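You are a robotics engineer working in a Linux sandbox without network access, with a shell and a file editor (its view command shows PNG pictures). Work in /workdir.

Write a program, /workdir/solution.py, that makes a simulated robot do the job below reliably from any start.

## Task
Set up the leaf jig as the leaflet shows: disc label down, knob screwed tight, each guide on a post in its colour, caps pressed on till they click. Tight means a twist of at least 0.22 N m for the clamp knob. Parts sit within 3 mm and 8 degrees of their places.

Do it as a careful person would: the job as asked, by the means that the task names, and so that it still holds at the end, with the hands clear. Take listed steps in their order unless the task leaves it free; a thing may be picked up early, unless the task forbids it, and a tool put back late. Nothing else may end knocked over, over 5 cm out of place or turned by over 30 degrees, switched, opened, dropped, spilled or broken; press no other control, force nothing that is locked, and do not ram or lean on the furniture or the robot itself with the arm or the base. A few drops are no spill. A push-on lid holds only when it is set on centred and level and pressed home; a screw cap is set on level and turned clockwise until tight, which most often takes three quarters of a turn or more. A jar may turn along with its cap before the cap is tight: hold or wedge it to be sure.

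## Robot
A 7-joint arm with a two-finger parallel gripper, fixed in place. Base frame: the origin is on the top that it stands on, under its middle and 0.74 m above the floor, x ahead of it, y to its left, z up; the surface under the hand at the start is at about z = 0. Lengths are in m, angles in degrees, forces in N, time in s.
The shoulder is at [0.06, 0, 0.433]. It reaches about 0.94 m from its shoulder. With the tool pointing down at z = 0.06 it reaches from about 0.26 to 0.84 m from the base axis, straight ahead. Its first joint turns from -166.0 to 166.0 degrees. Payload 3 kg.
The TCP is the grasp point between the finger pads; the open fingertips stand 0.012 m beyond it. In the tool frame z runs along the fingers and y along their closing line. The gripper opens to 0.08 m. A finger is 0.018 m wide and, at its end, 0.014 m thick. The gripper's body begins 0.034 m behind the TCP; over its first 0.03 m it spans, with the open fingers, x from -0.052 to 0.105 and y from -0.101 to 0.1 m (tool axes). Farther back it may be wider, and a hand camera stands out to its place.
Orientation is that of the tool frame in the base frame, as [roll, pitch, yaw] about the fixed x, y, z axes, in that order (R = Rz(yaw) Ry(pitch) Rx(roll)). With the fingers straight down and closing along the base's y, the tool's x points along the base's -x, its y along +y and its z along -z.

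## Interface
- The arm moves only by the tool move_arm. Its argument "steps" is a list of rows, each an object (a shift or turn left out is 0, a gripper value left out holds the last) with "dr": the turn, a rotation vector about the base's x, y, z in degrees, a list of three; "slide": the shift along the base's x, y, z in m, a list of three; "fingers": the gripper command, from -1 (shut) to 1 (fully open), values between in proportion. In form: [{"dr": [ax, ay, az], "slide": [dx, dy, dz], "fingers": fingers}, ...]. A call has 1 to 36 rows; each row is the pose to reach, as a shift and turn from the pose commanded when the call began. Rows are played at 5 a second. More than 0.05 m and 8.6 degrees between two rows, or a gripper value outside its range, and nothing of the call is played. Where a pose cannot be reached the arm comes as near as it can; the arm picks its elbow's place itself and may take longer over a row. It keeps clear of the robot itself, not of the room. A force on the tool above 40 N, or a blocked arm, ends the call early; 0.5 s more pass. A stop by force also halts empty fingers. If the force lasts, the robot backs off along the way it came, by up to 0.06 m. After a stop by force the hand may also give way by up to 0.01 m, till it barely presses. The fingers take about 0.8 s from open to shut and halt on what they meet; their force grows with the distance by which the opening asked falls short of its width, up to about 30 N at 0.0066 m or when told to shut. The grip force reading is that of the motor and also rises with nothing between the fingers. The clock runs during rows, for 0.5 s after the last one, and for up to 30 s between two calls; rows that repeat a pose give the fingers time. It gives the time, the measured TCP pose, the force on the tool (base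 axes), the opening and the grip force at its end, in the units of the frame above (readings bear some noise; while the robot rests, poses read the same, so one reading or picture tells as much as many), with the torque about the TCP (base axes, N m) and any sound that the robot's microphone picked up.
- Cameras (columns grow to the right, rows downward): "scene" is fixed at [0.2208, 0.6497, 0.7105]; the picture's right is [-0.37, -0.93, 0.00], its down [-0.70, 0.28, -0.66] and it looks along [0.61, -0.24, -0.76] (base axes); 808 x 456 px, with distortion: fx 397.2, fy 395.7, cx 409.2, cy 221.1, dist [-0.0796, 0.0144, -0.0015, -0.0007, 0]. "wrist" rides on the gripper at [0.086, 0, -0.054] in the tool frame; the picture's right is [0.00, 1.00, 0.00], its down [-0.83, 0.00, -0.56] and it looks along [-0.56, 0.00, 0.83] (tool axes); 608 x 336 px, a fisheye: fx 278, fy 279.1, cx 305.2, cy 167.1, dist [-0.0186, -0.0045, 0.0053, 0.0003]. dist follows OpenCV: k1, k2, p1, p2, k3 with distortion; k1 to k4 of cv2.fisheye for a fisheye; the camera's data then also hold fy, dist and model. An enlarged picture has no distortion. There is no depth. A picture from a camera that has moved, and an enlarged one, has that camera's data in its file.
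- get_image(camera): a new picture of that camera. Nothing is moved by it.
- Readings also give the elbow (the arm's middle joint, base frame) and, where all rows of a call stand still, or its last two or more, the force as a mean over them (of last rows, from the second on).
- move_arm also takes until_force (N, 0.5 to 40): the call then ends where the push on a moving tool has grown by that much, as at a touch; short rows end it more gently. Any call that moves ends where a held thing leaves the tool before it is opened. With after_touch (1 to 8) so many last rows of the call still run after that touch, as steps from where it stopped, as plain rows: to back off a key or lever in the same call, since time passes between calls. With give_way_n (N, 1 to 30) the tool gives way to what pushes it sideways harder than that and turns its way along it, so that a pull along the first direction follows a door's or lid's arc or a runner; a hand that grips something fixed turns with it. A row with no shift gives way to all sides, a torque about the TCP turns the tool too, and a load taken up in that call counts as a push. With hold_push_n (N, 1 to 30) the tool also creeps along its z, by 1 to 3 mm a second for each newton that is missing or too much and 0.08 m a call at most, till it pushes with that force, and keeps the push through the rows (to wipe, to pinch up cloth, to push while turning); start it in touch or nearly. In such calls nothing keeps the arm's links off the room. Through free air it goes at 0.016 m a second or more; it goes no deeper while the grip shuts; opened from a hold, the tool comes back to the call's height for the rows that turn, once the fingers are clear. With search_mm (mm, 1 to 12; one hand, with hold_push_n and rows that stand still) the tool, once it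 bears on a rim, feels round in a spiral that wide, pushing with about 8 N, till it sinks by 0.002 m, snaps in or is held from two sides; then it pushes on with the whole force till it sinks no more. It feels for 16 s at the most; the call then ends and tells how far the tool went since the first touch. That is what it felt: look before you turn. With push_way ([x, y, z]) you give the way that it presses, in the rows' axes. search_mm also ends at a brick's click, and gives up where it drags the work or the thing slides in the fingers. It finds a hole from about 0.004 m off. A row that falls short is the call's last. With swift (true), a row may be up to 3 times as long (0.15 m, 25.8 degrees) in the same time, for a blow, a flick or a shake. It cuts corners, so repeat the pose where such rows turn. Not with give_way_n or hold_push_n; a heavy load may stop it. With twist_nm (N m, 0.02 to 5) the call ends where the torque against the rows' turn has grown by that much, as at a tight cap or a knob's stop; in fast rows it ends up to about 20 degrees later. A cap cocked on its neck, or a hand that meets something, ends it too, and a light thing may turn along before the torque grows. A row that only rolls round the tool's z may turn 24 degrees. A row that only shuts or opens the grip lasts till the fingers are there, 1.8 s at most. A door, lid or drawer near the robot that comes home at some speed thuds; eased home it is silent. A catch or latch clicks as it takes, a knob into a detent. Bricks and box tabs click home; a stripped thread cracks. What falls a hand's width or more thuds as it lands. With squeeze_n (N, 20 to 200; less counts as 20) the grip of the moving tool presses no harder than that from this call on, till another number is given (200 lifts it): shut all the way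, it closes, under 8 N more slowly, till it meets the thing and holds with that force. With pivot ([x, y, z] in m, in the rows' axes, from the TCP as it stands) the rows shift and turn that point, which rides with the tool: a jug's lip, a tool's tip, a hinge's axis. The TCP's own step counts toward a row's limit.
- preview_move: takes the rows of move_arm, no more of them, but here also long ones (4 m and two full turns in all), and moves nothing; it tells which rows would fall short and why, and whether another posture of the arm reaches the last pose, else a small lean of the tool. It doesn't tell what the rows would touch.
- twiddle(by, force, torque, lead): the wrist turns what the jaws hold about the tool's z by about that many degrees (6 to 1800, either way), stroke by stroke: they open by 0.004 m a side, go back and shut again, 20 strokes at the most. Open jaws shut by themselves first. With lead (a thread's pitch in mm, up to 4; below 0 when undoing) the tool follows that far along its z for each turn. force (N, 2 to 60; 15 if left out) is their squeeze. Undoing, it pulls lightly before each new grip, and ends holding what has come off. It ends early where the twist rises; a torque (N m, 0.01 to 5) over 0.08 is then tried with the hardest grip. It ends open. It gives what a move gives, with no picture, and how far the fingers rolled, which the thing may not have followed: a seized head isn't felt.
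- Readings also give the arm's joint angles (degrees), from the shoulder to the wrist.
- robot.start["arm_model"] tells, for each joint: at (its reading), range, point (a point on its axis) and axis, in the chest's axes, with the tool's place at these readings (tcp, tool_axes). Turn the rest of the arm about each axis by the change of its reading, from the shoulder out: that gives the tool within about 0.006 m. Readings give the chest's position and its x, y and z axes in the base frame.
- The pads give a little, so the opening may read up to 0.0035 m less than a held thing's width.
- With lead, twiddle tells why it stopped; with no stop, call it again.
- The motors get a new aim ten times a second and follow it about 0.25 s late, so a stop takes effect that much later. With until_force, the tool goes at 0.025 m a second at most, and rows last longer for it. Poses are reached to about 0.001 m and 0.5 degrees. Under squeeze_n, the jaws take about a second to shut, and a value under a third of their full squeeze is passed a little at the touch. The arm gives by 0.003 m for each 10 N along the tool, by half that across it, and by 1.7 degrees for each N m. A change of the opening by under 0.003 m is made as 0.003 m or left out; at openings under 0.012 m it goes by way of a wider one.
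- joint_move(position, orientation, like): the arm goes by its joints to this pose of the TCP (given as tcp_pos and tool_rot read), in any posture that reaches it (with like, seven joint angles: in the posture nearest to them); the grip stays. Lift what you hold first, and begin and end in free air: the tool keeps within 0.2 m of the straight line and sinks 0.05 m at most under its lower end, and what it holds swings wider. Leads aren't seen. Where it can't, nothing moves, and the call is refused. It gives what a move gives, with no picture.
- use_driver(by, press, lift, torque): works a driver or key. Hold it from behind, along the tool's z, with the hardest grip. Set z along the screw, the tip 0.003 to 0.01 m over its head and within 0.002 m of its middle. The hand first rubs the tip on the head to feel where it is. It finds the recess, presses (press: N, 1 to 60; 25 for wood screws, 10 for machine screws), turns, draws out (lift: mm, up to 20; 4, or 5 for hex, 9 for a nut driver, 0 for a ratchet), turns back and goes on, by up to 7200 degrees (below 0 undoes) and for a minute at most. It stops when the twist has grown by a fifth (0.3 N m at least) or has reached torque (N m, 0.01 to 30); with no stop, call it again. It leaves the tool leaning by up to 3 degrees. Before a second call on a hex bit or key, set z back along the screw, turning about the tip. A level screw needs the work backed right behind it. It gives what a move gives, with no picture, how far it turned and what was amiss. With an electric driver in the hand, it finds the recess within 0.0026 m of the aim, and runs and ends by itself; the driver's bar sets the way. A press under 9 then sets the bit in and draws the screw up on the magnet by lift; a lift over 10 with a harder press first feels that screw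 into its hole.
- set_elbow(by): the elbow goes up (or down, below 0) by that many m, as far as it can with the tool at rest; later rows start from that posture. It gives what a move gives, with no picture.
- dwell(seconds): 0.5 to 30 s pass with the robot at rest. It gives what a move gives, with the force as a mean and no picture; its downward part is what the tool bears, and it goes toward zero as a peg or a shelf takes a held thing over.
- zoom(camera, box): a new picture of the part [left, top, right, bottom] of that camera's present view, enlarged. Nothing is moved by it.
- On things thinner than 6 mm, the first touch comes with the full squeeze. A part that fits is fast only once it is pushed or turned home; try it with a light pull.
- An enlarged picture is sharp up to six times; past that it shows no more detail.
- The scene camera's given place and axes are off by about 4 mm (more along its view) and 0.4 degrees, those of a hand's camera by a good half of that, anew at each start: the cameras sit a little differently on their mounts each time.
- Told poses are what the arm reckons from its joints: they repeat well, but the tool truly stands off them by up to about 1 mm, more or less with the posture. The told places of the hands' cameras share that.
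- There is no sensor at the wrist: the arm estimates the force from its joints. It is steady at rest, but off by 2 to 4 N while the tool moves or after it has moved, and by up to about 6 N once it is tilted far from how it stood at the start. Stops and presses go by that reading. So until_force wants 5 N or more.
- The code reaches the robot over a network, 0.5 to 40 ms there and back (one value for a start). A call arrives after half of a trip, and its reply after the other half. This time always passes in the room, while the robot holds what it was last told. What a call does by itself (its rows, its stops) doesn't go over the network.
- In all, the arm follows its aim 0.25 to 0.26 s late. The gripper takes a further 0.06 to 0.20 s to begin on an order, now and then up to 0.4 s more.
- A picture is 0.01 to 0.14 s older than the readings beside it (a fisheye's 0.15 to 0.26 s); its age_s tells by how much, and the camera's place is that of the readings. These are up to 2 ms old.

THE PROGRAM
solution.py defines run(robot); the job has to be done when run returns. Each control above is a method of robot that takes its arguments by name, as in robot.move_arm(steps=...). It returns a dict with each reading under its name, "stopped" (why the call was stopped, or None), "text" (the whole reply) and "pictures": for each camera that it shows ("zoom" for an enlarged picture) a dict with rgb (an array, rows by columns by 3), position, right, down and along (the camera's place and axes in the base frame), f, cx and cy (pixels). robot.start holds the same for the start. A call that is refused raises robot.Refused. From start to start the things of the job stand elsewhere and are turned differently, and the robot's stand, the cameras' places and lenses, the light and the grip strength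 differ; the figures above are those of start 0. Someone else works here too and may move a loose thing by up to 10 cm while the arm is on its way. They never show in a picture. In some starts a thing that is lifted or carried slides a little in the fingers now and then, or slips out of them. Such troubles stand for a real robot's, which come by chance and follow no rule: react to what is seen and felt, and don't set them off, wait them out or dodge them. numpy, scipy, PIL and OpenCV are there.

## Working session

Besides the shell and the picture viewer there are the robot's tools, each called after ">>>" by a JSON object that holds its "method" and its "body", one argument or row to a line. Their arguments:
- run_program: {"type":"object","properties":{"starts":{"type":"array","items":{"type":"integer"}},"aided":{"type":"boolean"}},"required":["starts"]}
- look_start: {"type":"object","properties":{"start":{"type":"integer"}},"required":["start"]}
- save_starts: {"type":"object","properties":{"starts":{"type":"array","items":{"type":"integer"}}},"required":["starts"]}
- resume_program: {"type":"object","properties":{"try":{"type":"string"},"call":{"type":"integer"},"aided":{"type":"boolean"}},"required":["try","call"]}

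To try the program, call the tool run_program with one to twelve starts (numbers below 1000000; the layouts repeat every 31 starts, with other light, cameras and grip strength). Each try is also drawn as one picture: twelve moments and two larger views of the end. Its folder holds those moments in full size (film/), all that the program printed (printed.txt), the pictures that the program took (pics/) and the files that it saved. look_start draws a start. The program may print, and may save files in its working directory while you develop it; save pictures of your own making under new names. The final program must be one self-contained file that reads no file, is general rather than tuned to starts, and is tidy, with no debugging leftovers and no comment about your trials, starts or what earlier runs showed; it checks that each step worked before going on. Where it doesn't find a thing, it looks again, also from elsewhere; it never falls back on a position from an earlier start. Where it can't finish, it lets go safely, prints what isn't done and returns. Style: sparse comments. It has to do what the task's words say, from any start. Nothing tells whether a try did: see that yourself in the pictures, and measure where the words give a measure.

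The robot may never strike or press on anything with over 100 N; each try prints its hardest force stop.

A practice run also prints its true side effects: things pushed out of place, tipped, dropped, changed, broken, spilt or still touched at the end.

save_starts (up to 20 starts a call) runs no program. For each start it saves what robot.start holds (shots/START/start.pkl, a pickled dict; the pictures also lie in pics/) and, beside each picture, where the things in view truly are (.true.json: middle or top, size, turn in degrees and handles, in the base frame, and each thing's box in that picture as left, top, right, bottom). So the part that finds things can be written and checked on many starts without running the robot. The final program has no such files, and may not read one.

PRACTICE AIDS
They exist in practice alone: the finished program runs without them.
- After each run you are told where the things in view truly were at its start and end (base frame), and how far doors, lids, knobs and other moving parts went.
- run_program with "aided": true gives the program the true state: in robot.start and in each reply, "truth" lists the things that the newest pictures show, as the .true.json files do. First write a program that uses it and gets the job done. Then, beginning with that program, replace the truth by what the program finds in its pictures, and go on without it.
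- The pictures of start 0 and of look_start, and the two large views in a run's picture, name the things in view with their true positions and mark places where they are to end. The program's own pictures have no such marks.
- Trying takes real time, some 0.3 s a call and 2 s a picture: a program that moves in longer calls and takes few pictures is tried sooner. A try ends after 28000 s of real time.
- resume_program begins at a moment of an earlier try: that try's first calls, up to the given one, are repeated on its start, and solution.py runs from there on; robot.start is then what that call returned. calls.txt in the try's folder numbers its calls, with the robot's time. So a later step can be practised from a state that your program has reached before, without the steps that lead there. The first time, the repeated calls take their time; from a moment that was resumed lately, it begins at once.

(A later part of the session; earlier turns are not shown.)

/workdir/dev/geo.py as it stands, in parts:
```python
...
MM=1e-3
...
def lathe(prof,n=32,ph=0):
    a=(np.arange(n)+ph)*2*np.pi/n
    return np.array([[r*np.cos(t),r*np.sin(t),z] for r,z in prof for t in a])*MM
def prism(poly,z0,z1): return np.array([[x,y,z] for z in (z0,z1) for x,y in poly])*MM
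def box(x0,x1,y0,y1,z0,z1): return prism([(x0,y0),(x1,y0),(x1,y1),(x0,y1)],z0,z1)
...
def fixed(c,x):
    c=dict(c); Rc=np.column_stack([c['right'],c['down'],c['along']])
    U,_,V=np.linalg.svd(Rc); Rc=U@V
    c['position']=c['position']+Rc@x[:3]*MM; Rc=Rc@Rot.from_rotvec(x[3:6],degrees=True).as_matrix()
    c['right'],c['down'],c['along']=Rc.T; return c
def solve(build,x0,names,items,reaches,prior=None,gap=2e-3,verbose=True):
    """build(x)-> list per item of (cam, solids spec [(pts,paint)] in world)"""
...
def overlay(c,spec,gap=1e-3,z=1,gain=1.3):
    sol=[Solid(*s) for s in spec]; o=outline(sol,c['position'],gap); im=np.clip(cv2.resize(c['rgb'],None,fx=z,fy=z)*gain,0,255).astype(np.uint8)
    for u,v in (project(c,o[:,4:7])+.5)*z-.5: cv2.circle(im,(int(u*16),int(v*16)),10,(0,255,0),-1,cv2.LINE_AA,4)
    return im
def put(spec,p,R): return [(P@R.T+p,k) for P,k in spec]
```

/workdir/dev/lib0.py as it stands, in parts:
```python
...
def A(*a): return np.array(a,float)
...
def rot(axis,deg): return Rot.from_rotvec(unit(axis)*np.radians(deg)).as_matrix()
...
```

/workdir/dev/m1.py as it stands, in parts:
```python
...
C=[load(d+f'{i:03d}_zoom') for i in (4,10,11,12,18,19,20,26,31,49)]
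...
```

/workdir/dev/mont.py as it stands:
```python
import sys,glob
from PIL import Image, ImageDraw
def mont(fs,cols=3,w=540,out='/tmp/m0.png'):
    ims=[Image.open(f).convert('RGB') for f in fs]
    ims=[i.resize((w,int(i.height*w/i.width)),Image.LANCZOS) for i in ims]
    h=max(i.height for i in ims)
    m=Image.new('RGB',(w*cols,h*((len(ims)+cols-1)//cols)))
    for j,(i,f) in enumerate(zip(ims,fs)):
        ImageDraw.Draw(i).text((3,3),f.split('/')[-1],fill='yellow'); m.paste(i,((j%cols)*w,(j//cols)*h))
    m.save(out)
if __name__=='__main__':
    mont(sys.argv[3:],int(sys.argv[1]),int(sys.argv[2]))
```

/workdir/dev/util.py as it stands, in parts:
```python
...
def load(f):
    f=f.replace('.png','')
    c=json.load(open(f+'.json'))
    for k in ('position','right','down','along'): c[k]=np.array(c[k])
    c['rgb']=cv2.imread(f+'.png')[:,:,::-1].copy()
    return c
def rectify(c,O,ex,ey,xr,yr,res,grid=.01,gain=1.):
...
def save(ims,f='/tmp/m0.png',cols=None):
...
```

View /tmp/m0.png

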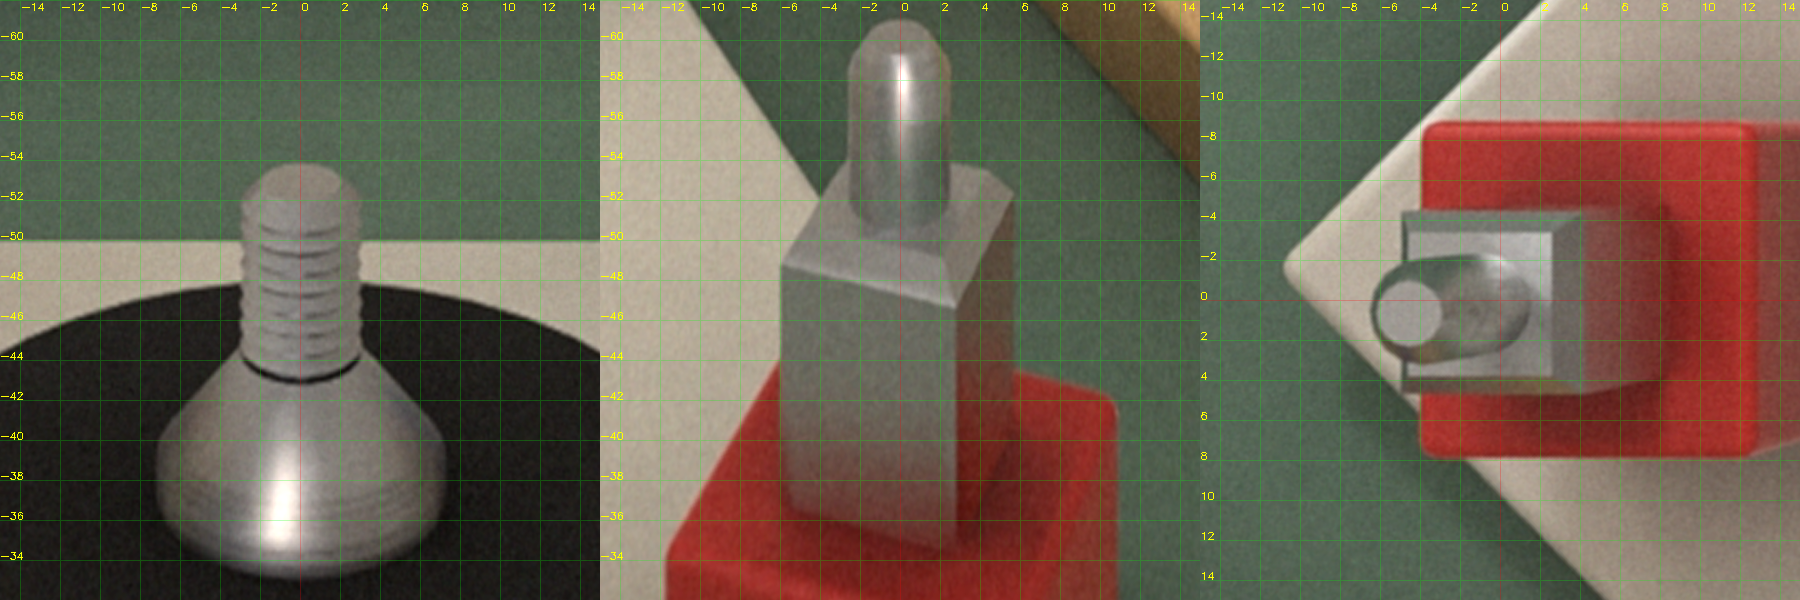

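```bash
cd /workdir/dev; cat ../runs/006_start7/pics/004_zoom.json; echo; python3 - <<'E'
from geo import *
import re,glob,pickle
d='../runs/006_start7/'
calls=[l.split() for l in open(d+'calls.txt')]
gos=[l for l in open(d+'printed.txt') if l.startswith('go')]
g=-1; wr=sorted(glob.glob(d+'pics/*wrist.json'))[1:]; k=0
for c in calls:
    if 'move_arm' in c: g+=1
    if 'get_image' in c:
        v=[np.array(eval(s)) for s in re.findall(r'\[[^\]]*\]',gos[g])[:2]]
        R=Rot.from_euler('xyz',v[1],degrees=True).as_matrix(); cam=load(wr[k][:-5]); k+=1
        Rc=np.column_stack([cam['right'],cam['down'],cam['along']])
        print(v[0],v[1],(R.T@(cam['position']-v[0])*1000).round(2),Rot.from_matrix(R.T@Rc).as_euler('xyz',degrees=True).round(2))
for i in range(8):
    s=pickle.load(open(f'../shots/{i}/start.pkl','rb')); cam=s['pictures']['wrist'];R=Rot.from_euler('xyz',s['tool_rot'],degrees=True).as_matrix()
    Rc=np.column_stack([cam['right'],cam['down'],cam['along']])
    print(i,(R.T@(cam['position']-s['tcp_pos'])*1000).round(2),Rot.from_matrix(R.T@Rc).as_euler('xyz',degrees=True).round(2), np.round((np.array(s['arm_model']['tcp'])+s['chest position']-s['tcp_pos'])*1000,2))
E
```

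```text
{"position": [0.1608, 0.4699, 0.1833], "right": [-0.0016, 1.0, 0.0005], "down": [0.8267, 0.0011, 0.5627], "along": [0.5627, 0.0014, -0.8267], "f": 378.0, "cx": 305.7, "cy": 306.6, "age_s": 0.181}
[0.2473 0.4696 0.1278] [180.   0. 180.] [ 86.5   0.3 -55.5] [-3.424e+01  3.000e-02  8.991e+01]
[0.298  0.4703 0.1239] [ 179.8  -29.8 -179.8] [ 86.79   0.56 -55.16] [-3.426e+01  2.000e-02  8.991e+01]
[0.1952 0.4706 0.1185] [179.8  25.  179.8] [ 8.600e+01  4.000e-02 -5.599e+01] [-34.22   0.1   89.93]
[0.2655 0.4519 0.1274] [-1.799e+02  1.000e-01 -8.990e+01] [ 85.2    0.85 -55.05] [-3.423e+01  1.000e-02  8.997e+01]
[0.2801 0.4606 0.1274] [-179.9   -0.2  -30.1] [ 84.56  -0.11 -55.61] [-3.420e+01 -1.000e-02  8.995e+01]
[0.2646 0.4522 0.1278] [-1.80e+02 -1.00e-01 -9.02e+01] [ 85.2    0.7  -55.55] [-3.422e+01 -1.000e-02  8.993e+01]
[0.2469 0.4693 0.1272] [-1.799e+02 -1.000e-01 -1.799e+02] [ 86.3    0.75 -55.75] [-3.428e+01  4.000e-02  8.997e+01]
[0.2598 0.4872 0.1272] [180.    0.  109.9] [ 86.31  -0.45 -55.7 ] [-3.415e+01 -3.000e-02  9.000e+01]
[0.2778 0.2877 0.0909] [180.  -33.8 120.2] [ 86.86  -0.31 -54.97] [-3.424e+01  1.000e-02  8.990e+01]
[0.239  0.3543 0.091 ] [-180.    19.8  119.9] [ 85.99  -0.55 -55.62] [-3.424e+01  3.000e-02  8.994e+01]
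[0.2527 0.1758 0.0908] [-179.8  -33.9  120.2] [ 86.76  -0.57 -55.07] [-34.18  -0.    89.9 ]
[0.2134 0.2433 0.0925] [180.   19.9 119.7] [ 85.76  -0.64 -55.72] [-3.418e+01  2.000e-02  8.992e+01]
[0.4349 0.3522 0.0824] [179.9 -33.8 180. ] [ 86.86   0.5  -54.97] [-34.3   -0.1   89.89]
[0.3577 0.3514 0.0837] [-179.9   19.9  179.9] [ 85.85   0.43 -55.75] [-3.422e+01 -1.000e-02  9.000e+01]
[0.3247 0.1821 0.0951] [180.  -34.1 179.7] [ 87.07   0.38 -54.57] [-3.426e+01  1.000e-02  8.991e+01]
[0.2464 0.182  0.0961] [179.7  20.  179.8] [ 85.92   0.64 -55.74] [-3.422e+01  3.000e-02  8.991e+01]
[0.4912 0.201  0.0926] [-180.   -34.1  179.8] [ 87.12   0.46 -54.65] [-3.428e+01 -4.000e-02  8.995e+01]
[0.4132 0.2004 0.0938] [179.5  20.  179.9] [ 86.07   0.71 -55.91] [-3.427e+01  4.000e-02  8.994e+01]
[0.2358 0.6852 0.2214] [180.   10.3 180. ] [ 86.13   0.6  -55.7 ] [-34.22   0.09  89.98]
0 [ 85.    0.2 -55.4] [-34.12   0.    89.99] [-0.1 -0.1 -0.4]
1 [ 84.9   0.6 -55.8] [-3.415e+01 -7.000e-02  9.002e+01] [ 0.3 -0.3  0.1]
2 [ 85.4   0.9 -55.6] [-3.418e+01 -8.000e-02  8.998e+01] [ 0.  -0.1 -0.1]
3 [ 84.8    0.25 -55.85] [-3.425e+01  3.000e-02  8.998e+01] [-0.1  0.1  0.3]
4 [ 86.3   0.6 -55.6] [-3.420e+01 -3.000e-02  8.991e+01] [ 0.1 -0.2  0.1]
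5 [ 86.4  -0.2 -55.7] [-3.423e+01 -1.000e-02  9.005e+01] [0.  0.2 0.3]
6 [ 84.5   0.  -55.3] [-3.426e+01 -3.000e-02  8.994e+01] [ 0.2 -0.2 -0.2]
7 [ 86.5    0.75 -55.6 ] [-3.425e+01  4.000e-02  8.999e+01] [ 0.2  0.  -0.1]
```

```bash
cd /workdir/dev; cat > m2.py <<'E'
from m1 import *
import re,glob,os
def tcp_table(d):
    calls=[l.split() for l in open(d+'calls.txt')]
    gos=[l for l in open(d+'printed.txt') if l.startswith('go') or l.startswith('grip')]
    g=-1; out=[]
    for c in calls:
        if 'move_arm' in c: g+=1
        if 'get_image' in c or 'zoom' in c: out.append(np.array(eval(re.findall(r'\[[^\]]*\]',gos[g])[0])))
    fs=sorted(glob.glob(d+'pics/*.json'))[2:]
    return {int(os.path.basename(f)[:3]):p for f,p in zip(fs,out)}
MOUNT_R=Rot.from_euler('xyz',[-34.2,0,90],degrees=True).as_matrix(); MOUNT=A(85.5,0,-55.5)*MM
def L(d,i,tab):
    c=load(d+f'pics/{i:03d}_zoom'); U,_,V=np.linalg.svd(np.column_stack([c['right'],c['down'],c['along']])); R=U@V@MOUNT_R.T
    c['tcp']=tab[i]; c['R']=R; c['position']=tab[i]+R@MOUNT; return c
d='../runs/006_start7/'; tab=tcp_table(d)
if __name__=='__main__':
  C[:]=[L(d,i,tab) for i in (4,10,11,12,18,19,20,26,31,49)]
  x=np.load('cal7.npy'); x[6:9]=265,470,3
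  pr=np.ones(19)*3; pr[10]=pr[18]=.01
  x,obs=solve(build,x,names,C,[12,8,4,3],pr)
  np.save('cal7b.npy',x)
  c=fixed(C[0],x); print(c['R'].T@(c['position']-c['tcp']))
  R=c['R']; ims=[]
  for i in (4,18):
    c=fixed(L(d,i,tab),x);R=c['R']
    ims+=[rectify(c,c['tcp']+R@A(.0088,0,0),R[:,1],R[:,2],(s*.048-.02,s*.048+.02),(-.02,.02),.00008,.002,2) for s in (-1,1)]
    ims+=[rectify(c,c['tcp']+R@A(0,.04,0),R[:,0],R[:,2],(-.02,.02),(-.02,.02),.00008,.002,2)]
  save(ims,cols=3)
E
python3 m2.py
```

```text
12 3572 0.27
8 3573 0.26
4 3573 0.23
3 3575 0.2
{'cx': -0.43, 'cy': 0.47, 'cz': -0.71, 'rx': -0.17, 'ry': -0.0, 'rz': -0.55, 'x': 264.95, 'y': 470.18, 'z': 2.38, 'yaw': 0.52, 'half': 75.0, 'ph': 9.87, 'hr': 20.98, 'hz': 33.84, 'hk': 1.89, 'pr': 77.19, 'pw': 8.79, 'pz': 35.23, 'fs': -0.0}
[ 0.08551182 -0.00042524 -0.05634881]
```

View /tmp/m0.png

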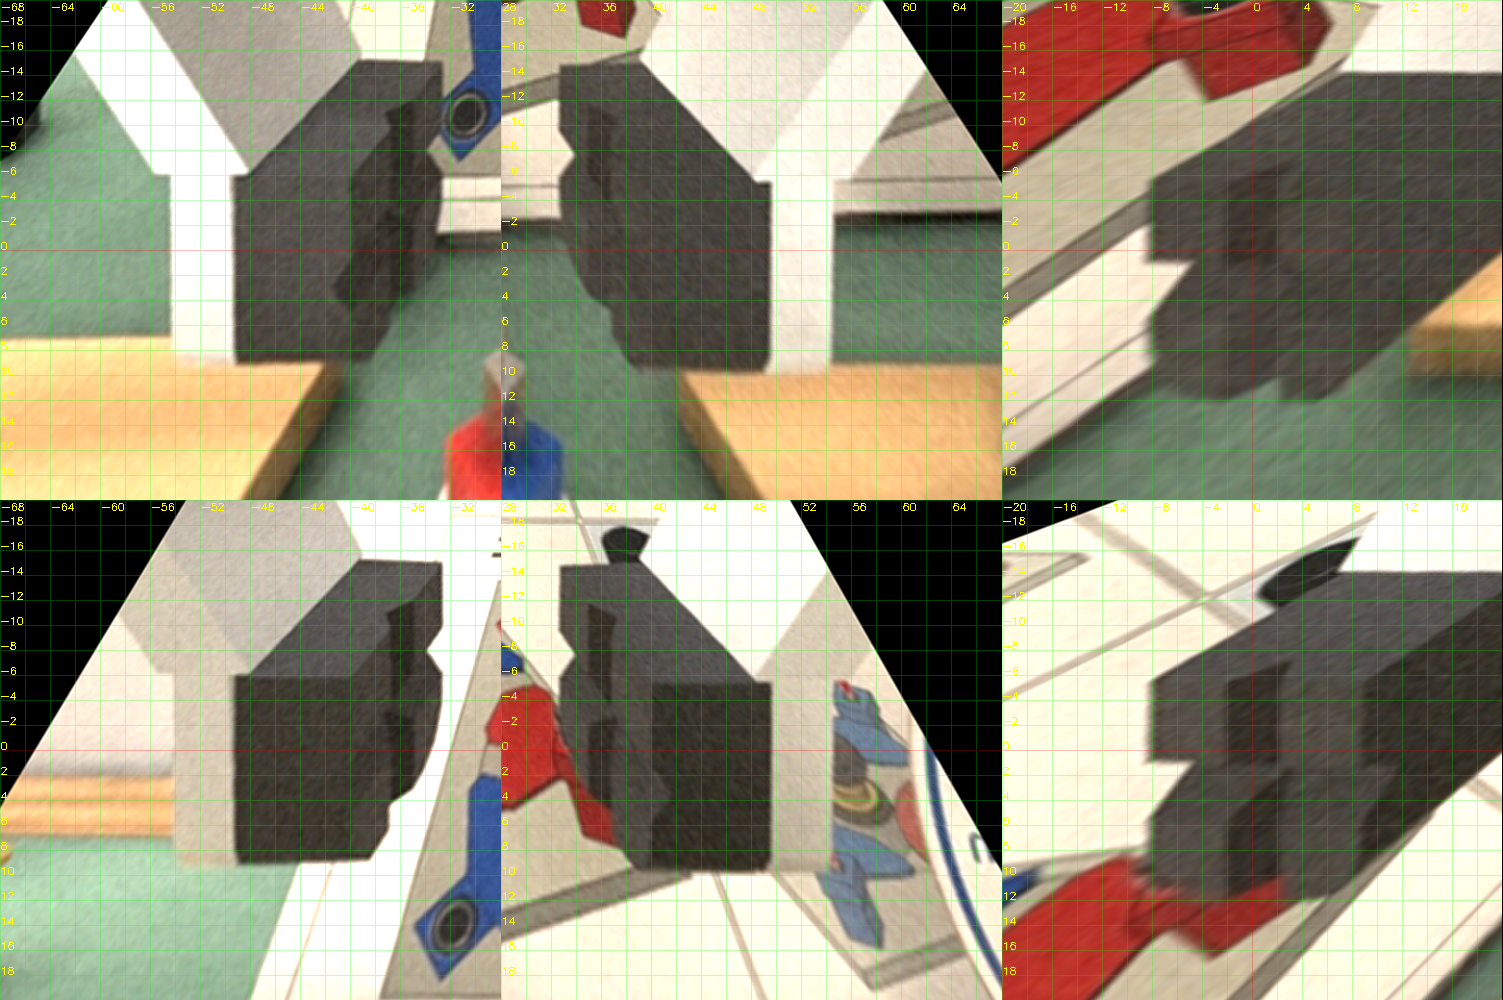

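```bash
cd /workdir/dev; cat > m3.py <<'E'
from geo import *
d='../runs/006_start7/pics/'
cal=np.load('cal7.npy'); L=lambda i: fixed(load(d+f'{i:03d}_zoom'),cal)
def guide(g,paint):
    b,h,t,xa,ya,xb,yb,xt,yr=g
    r=((xt-xb)**2+yb**2)/(2*(xt-xb)); a=np.linspace(-1,1,21)*np.arcsin(yb/r)
    poly=[(b,-yr),(xa,-ya)]+[(xt-r+r*np.cos(q),r*np.sin(q)) for q in a]+[(xa,ya),(b,yr)]
    return [(box(-b,b,-b,b,0,h),paint),(prism(poly,0,t),paint)]
ims=[]
for paint,ids,cen,yaw,g in (('red',(54,60),(258,322),-15,[10,13,2.5,28,35,34,37.5,52,10]),('blue',(66,72),(233,210),178,[10,13,2.5,28,35,34,37.5,46,10])):
    C=[L(i) for i in ids]
    for dy in (0,180):
        R=rot([0,0,1],yaw+dy); o=A(*cen,13.4)-R@A((g[7]-10)/2,0,0)+A(-.8,.6,0)
        x0=np.array([*o,yaw+dy]+g)
        def build(x): 
            s=put(guide(x[4:],paint),x[:3]*MM,rot([0,0,1],x[3])); return [(c,s) for c in C]
        if dy==180:
            x,_=solve(build,x0,'x y z yaw b h t xa ya xb yb xt yr'.split(),C,[30,20,12,8,5,3],verbose=False,gap=1e-3)
            ims+=[overlay(*b,gap=5e-4) for b in build(x)]
C=[L(89),L(95)]
def cap(x): return [(lathe([(x[3]-x[7],0),(x[3],x[7]),(x[3],x[4]-x[5]),(x[6],x[4])]),'black')]
build=lambda x:[(c,put(cap(x),x[:3]*MM,np.eye(3))) for c in C]
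x,_=solve(build,np.array([283.2,182.6,13.4,9,14.5,2.5,6.5,.5]),'x y z r h ch rt cb'.split(),C,[20,12,8,5,3],verbose=False,prior=np.array([9,9,.1,9,9,9,9,.2]))
ims+=[overlay(*build(x)[1],gap=5e-4)]
C=[L(78),L(84)]
build=lambda x:[(c,put(cap(x),(x[:3]+A(0,0,x[4]))*MM,rot([1,0,0],180))) for c in C]
x,_=solve(build,np.array([395.2,352.6,1.4,9,14.5,2.5,6.5,.5]),'x y z r h ch rt cb'.split(),C,[20,12,8,5,3],verbose=False,prior=np.array([9,9,.1,9,9,9,9,.2]))
ims+=[overlay(*build(x)[1],gap=5e-4)]
save(ims,cols=3)
E
python3 m3.py
```

```text
{'x': 277.02, 'y': 317.06, 'z': 13.19, 'yaw': 165.31, 'b': 10.87, 'h': 12.64, 't': 1.56, 'xa': 25.13, 'ya': 36.09, 'xb': 31.65, 'yb': 37.56, 'xt': 51.59, 'yr': 10.64}
{'x': 215.71, 'y': 210.73, 'z': 13.7, 'yaw': 358.69, 'b': 10.93, 'h': 12.35, 't': 1.48, 'xa': 24.96, 'ya': 35.99, 'xb': 31.38, 'yb': 37.43, 'xt': 44.81, 'yr': 11.1}
{'x': 282.79, 'y': 182.73, 'z': 13.4, 'r': 9.01, 'h': 14.52, 'ch': 2.47, 'rt': 6.53, 'cb': 0.46}
{'x': 395.73, 'y': 351.89, 'z': 1.4, 'r': 9.03, 'h': 13.92, 'ch': 1.86, 'rt': 6.5, 'cb': 0.52}
```

View /tmp/m0.png

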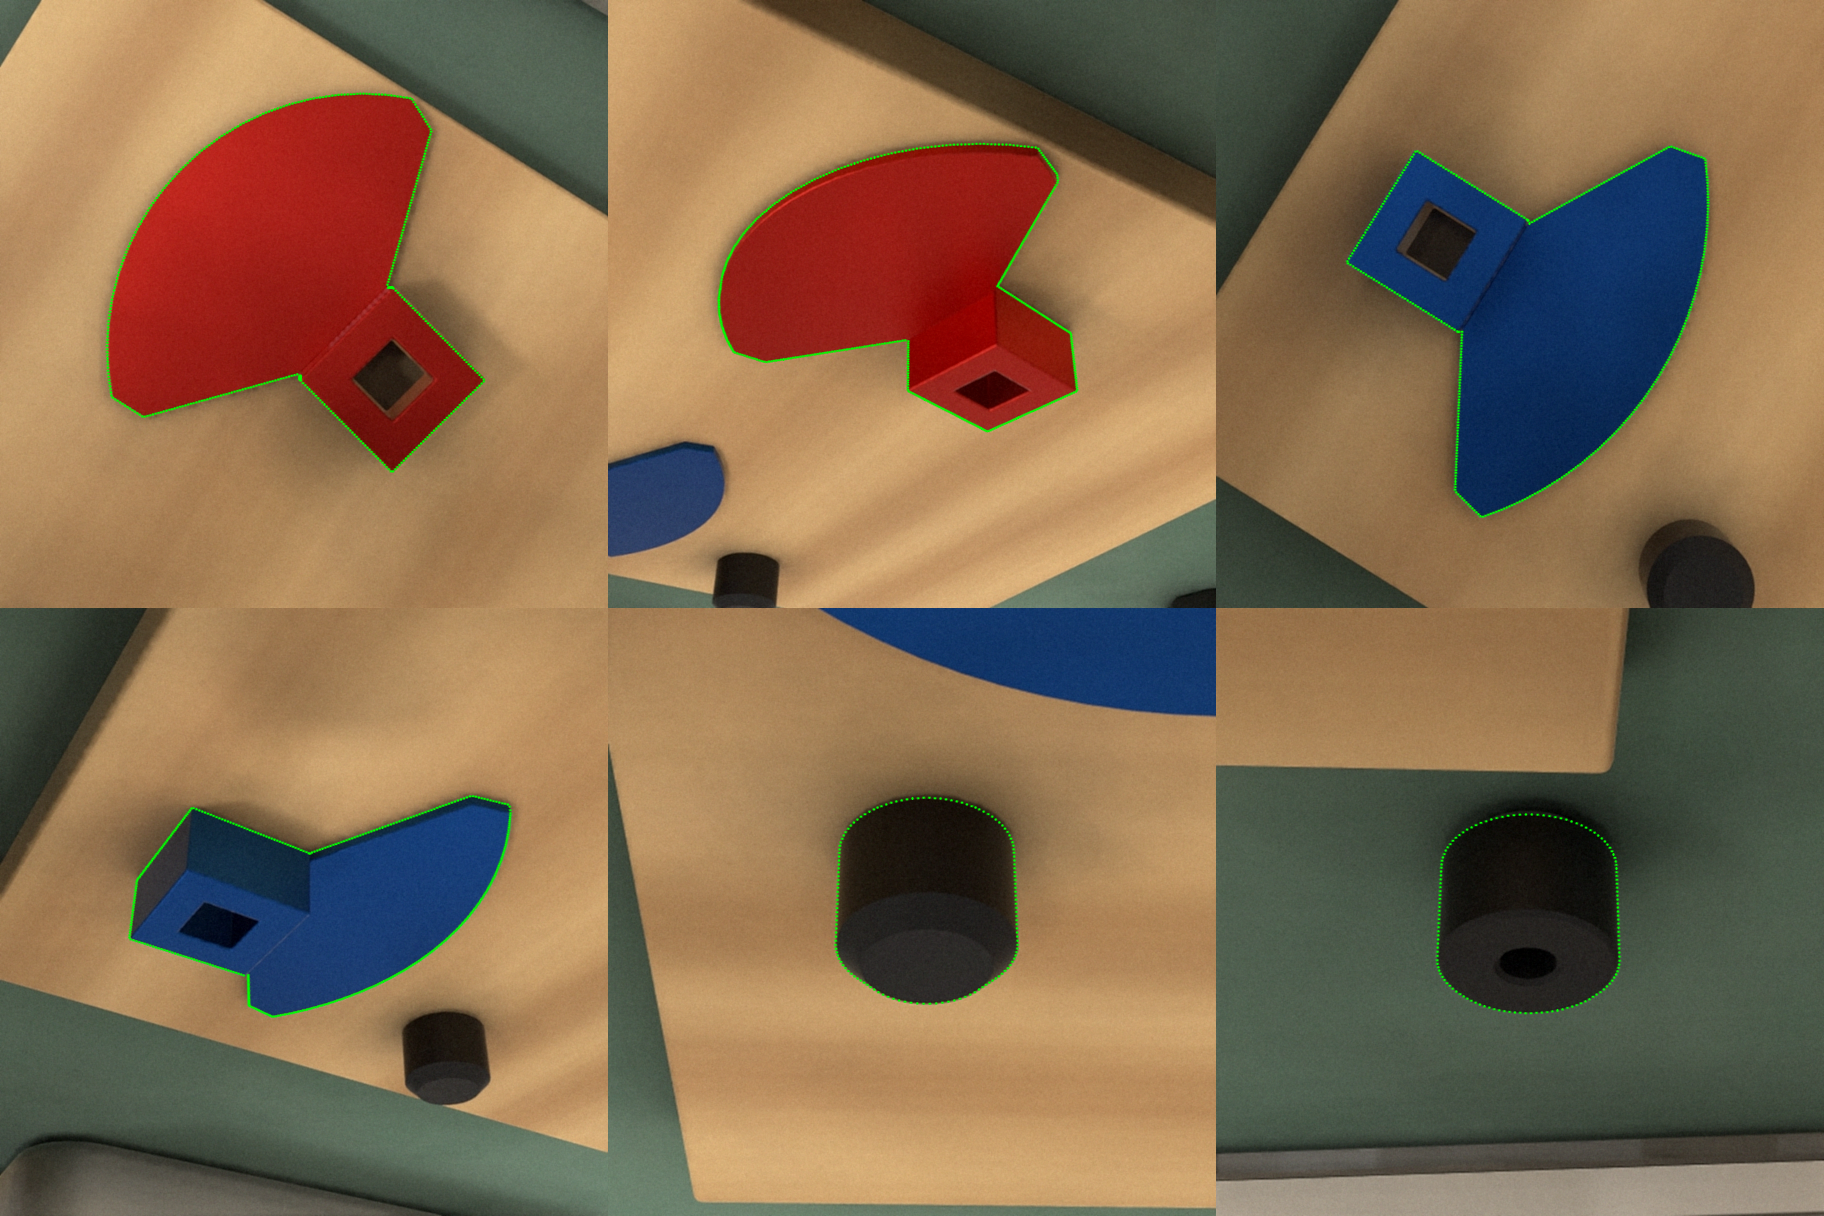

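```bash
cd /workdir/dev; cat > m4.py <<'E'
from geo import *
d='../runs/006_start7/pics/'
cal=np.load('cal7.npy'); L=lambda i: fixed(load(d+f'{i:03d}_zoom'),cal)
def knob(k):
    rf,tf,rn,z1,rh,h,c=k
    return [(lathe([(rf-.5,0),(rf,.5),(rf,tf-.5),(rf-.5,tf)]),'brass'),(lathe([(rn,tf),(rn,z1)]),'brass'),(lathe([(rh-1,z1),(rh,z1+1),(rh,h-c),(rh-c,h)],8),'black')]
C=[L(101),L(107)]
build=lambda x:[(c,put(knob(x[4:]),(x[:3]+A(0,0,x[9]))*MM,rot([0,0,1],x[3])@rot([1,0,0],180))) for c in C]
x,_=solve(build,np.array([450.2,200.6,1.4,0,17,3,10.5,20,18,33,2]),'x y z yaw rf tf rn z1 rh h c'.split(),C,[20,12,8,5,3],verbose=False,prior=np.array([9,9,.1,9,9,9,9,9,9,9,9]),gap=1e-3)
ims=[overlay(*b,gap=5e-4,gain=2) for b in build(x)]
c=L(113)
ims+=[rectify(c,A(.3352,.6856,.0724),A(0,-1,0),A(0,0,-1),(-.076,.076),(-.076,.076),.00025,.01,1.5)]
save(ims,cols=3)
# stand plate
c=load('../shots/28/pics/000_scene'); c2=load('../shots/15/pics/000_scene'); c3=load('../shots/26/pics/000_scene')
save([rectify(c,A(0,0,.1),A(1,0,0),A(0,-1,0),(-.3,.4),(-.35,.35),.00125,.05,2) for c in (c,c2,c3)],'/tmp/m1.png')
E
python3 m4.py
```

```text
{'x': 450.42, 'y': 200.97, 'z': 1.4, 'yaw': 4.83, 'rf': 16.98, 'tf': 3.04, 'rn': 10.51, 'z1': 19.61, 'rh': 17.95, 'h': 32.96, 'c': 0.19}
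```

View /tmp/m0.png

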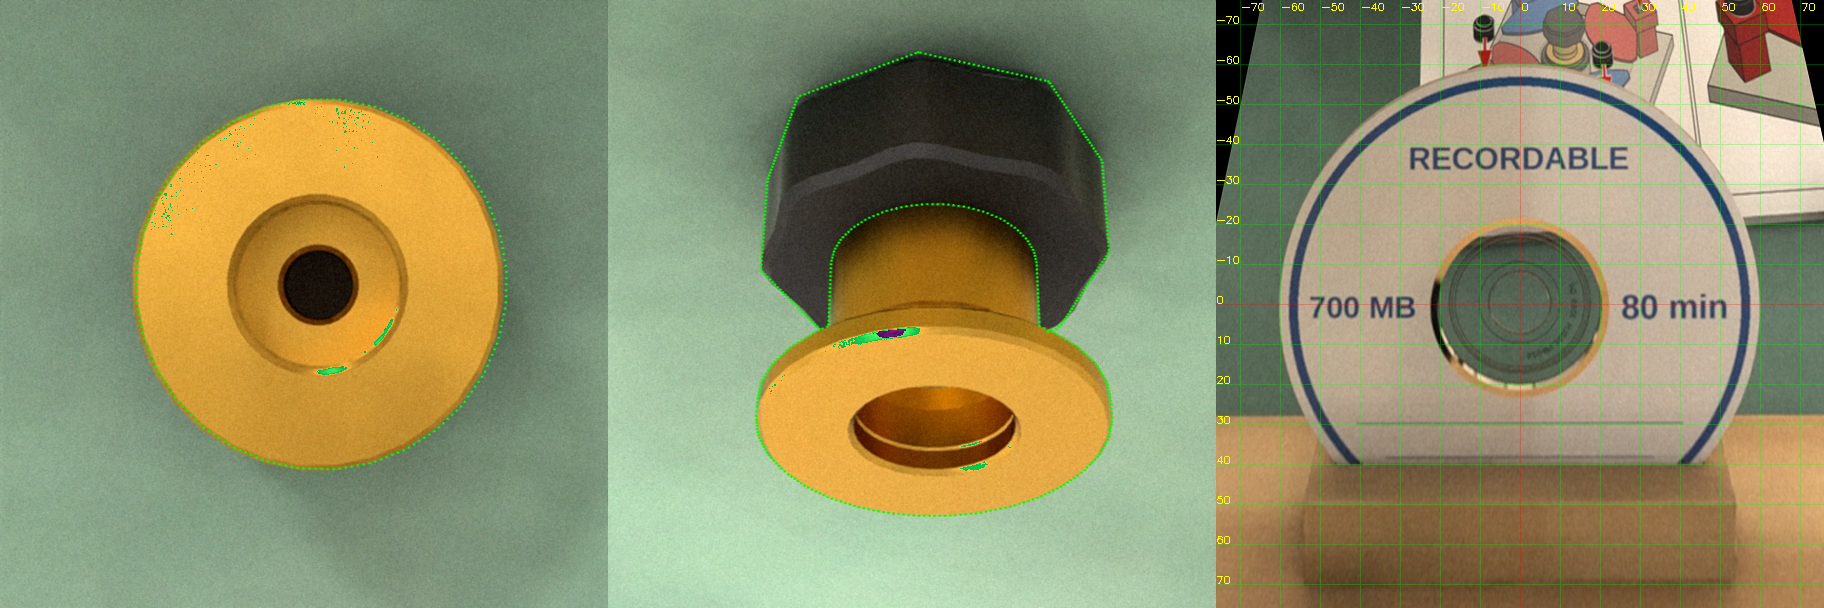

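View /tmp/m1.png

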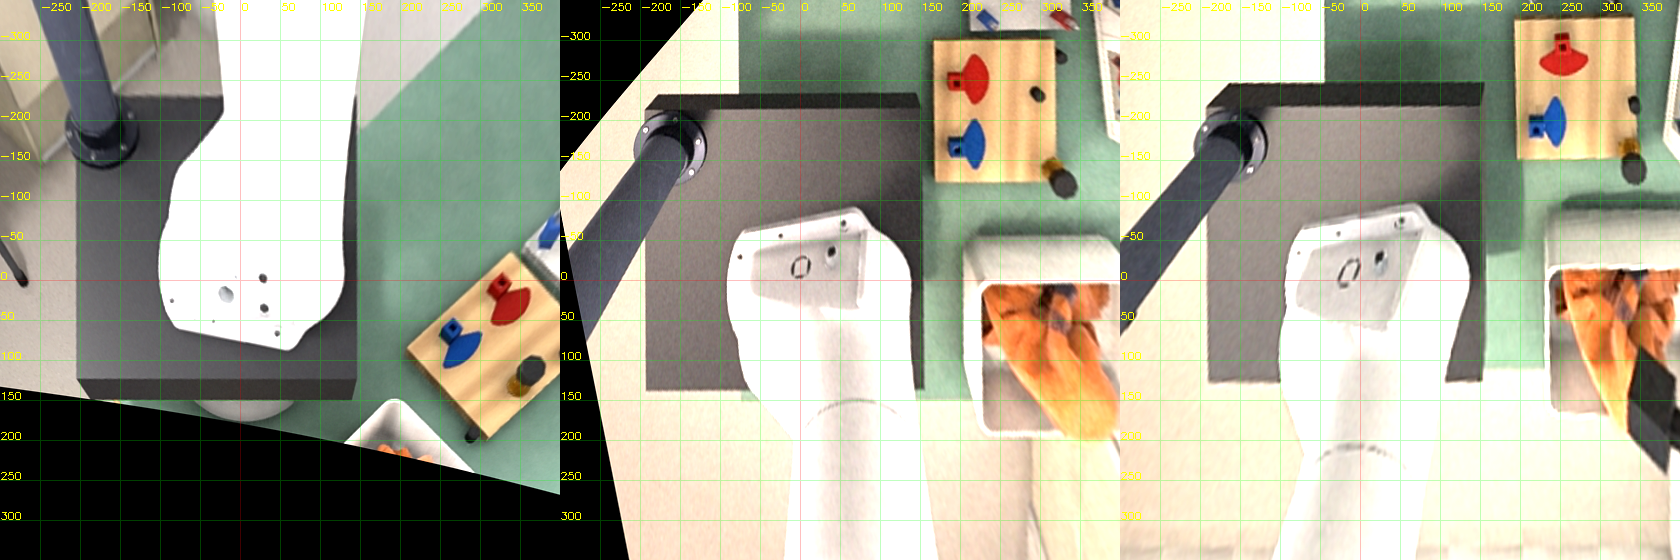

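```bash
cd /workdir; python3 dev/mont.py 5 340 $(for i in $(seq 1 30); do echo shots/$i/pics/000_wrist.png; done)
```

```text
(no output)
```

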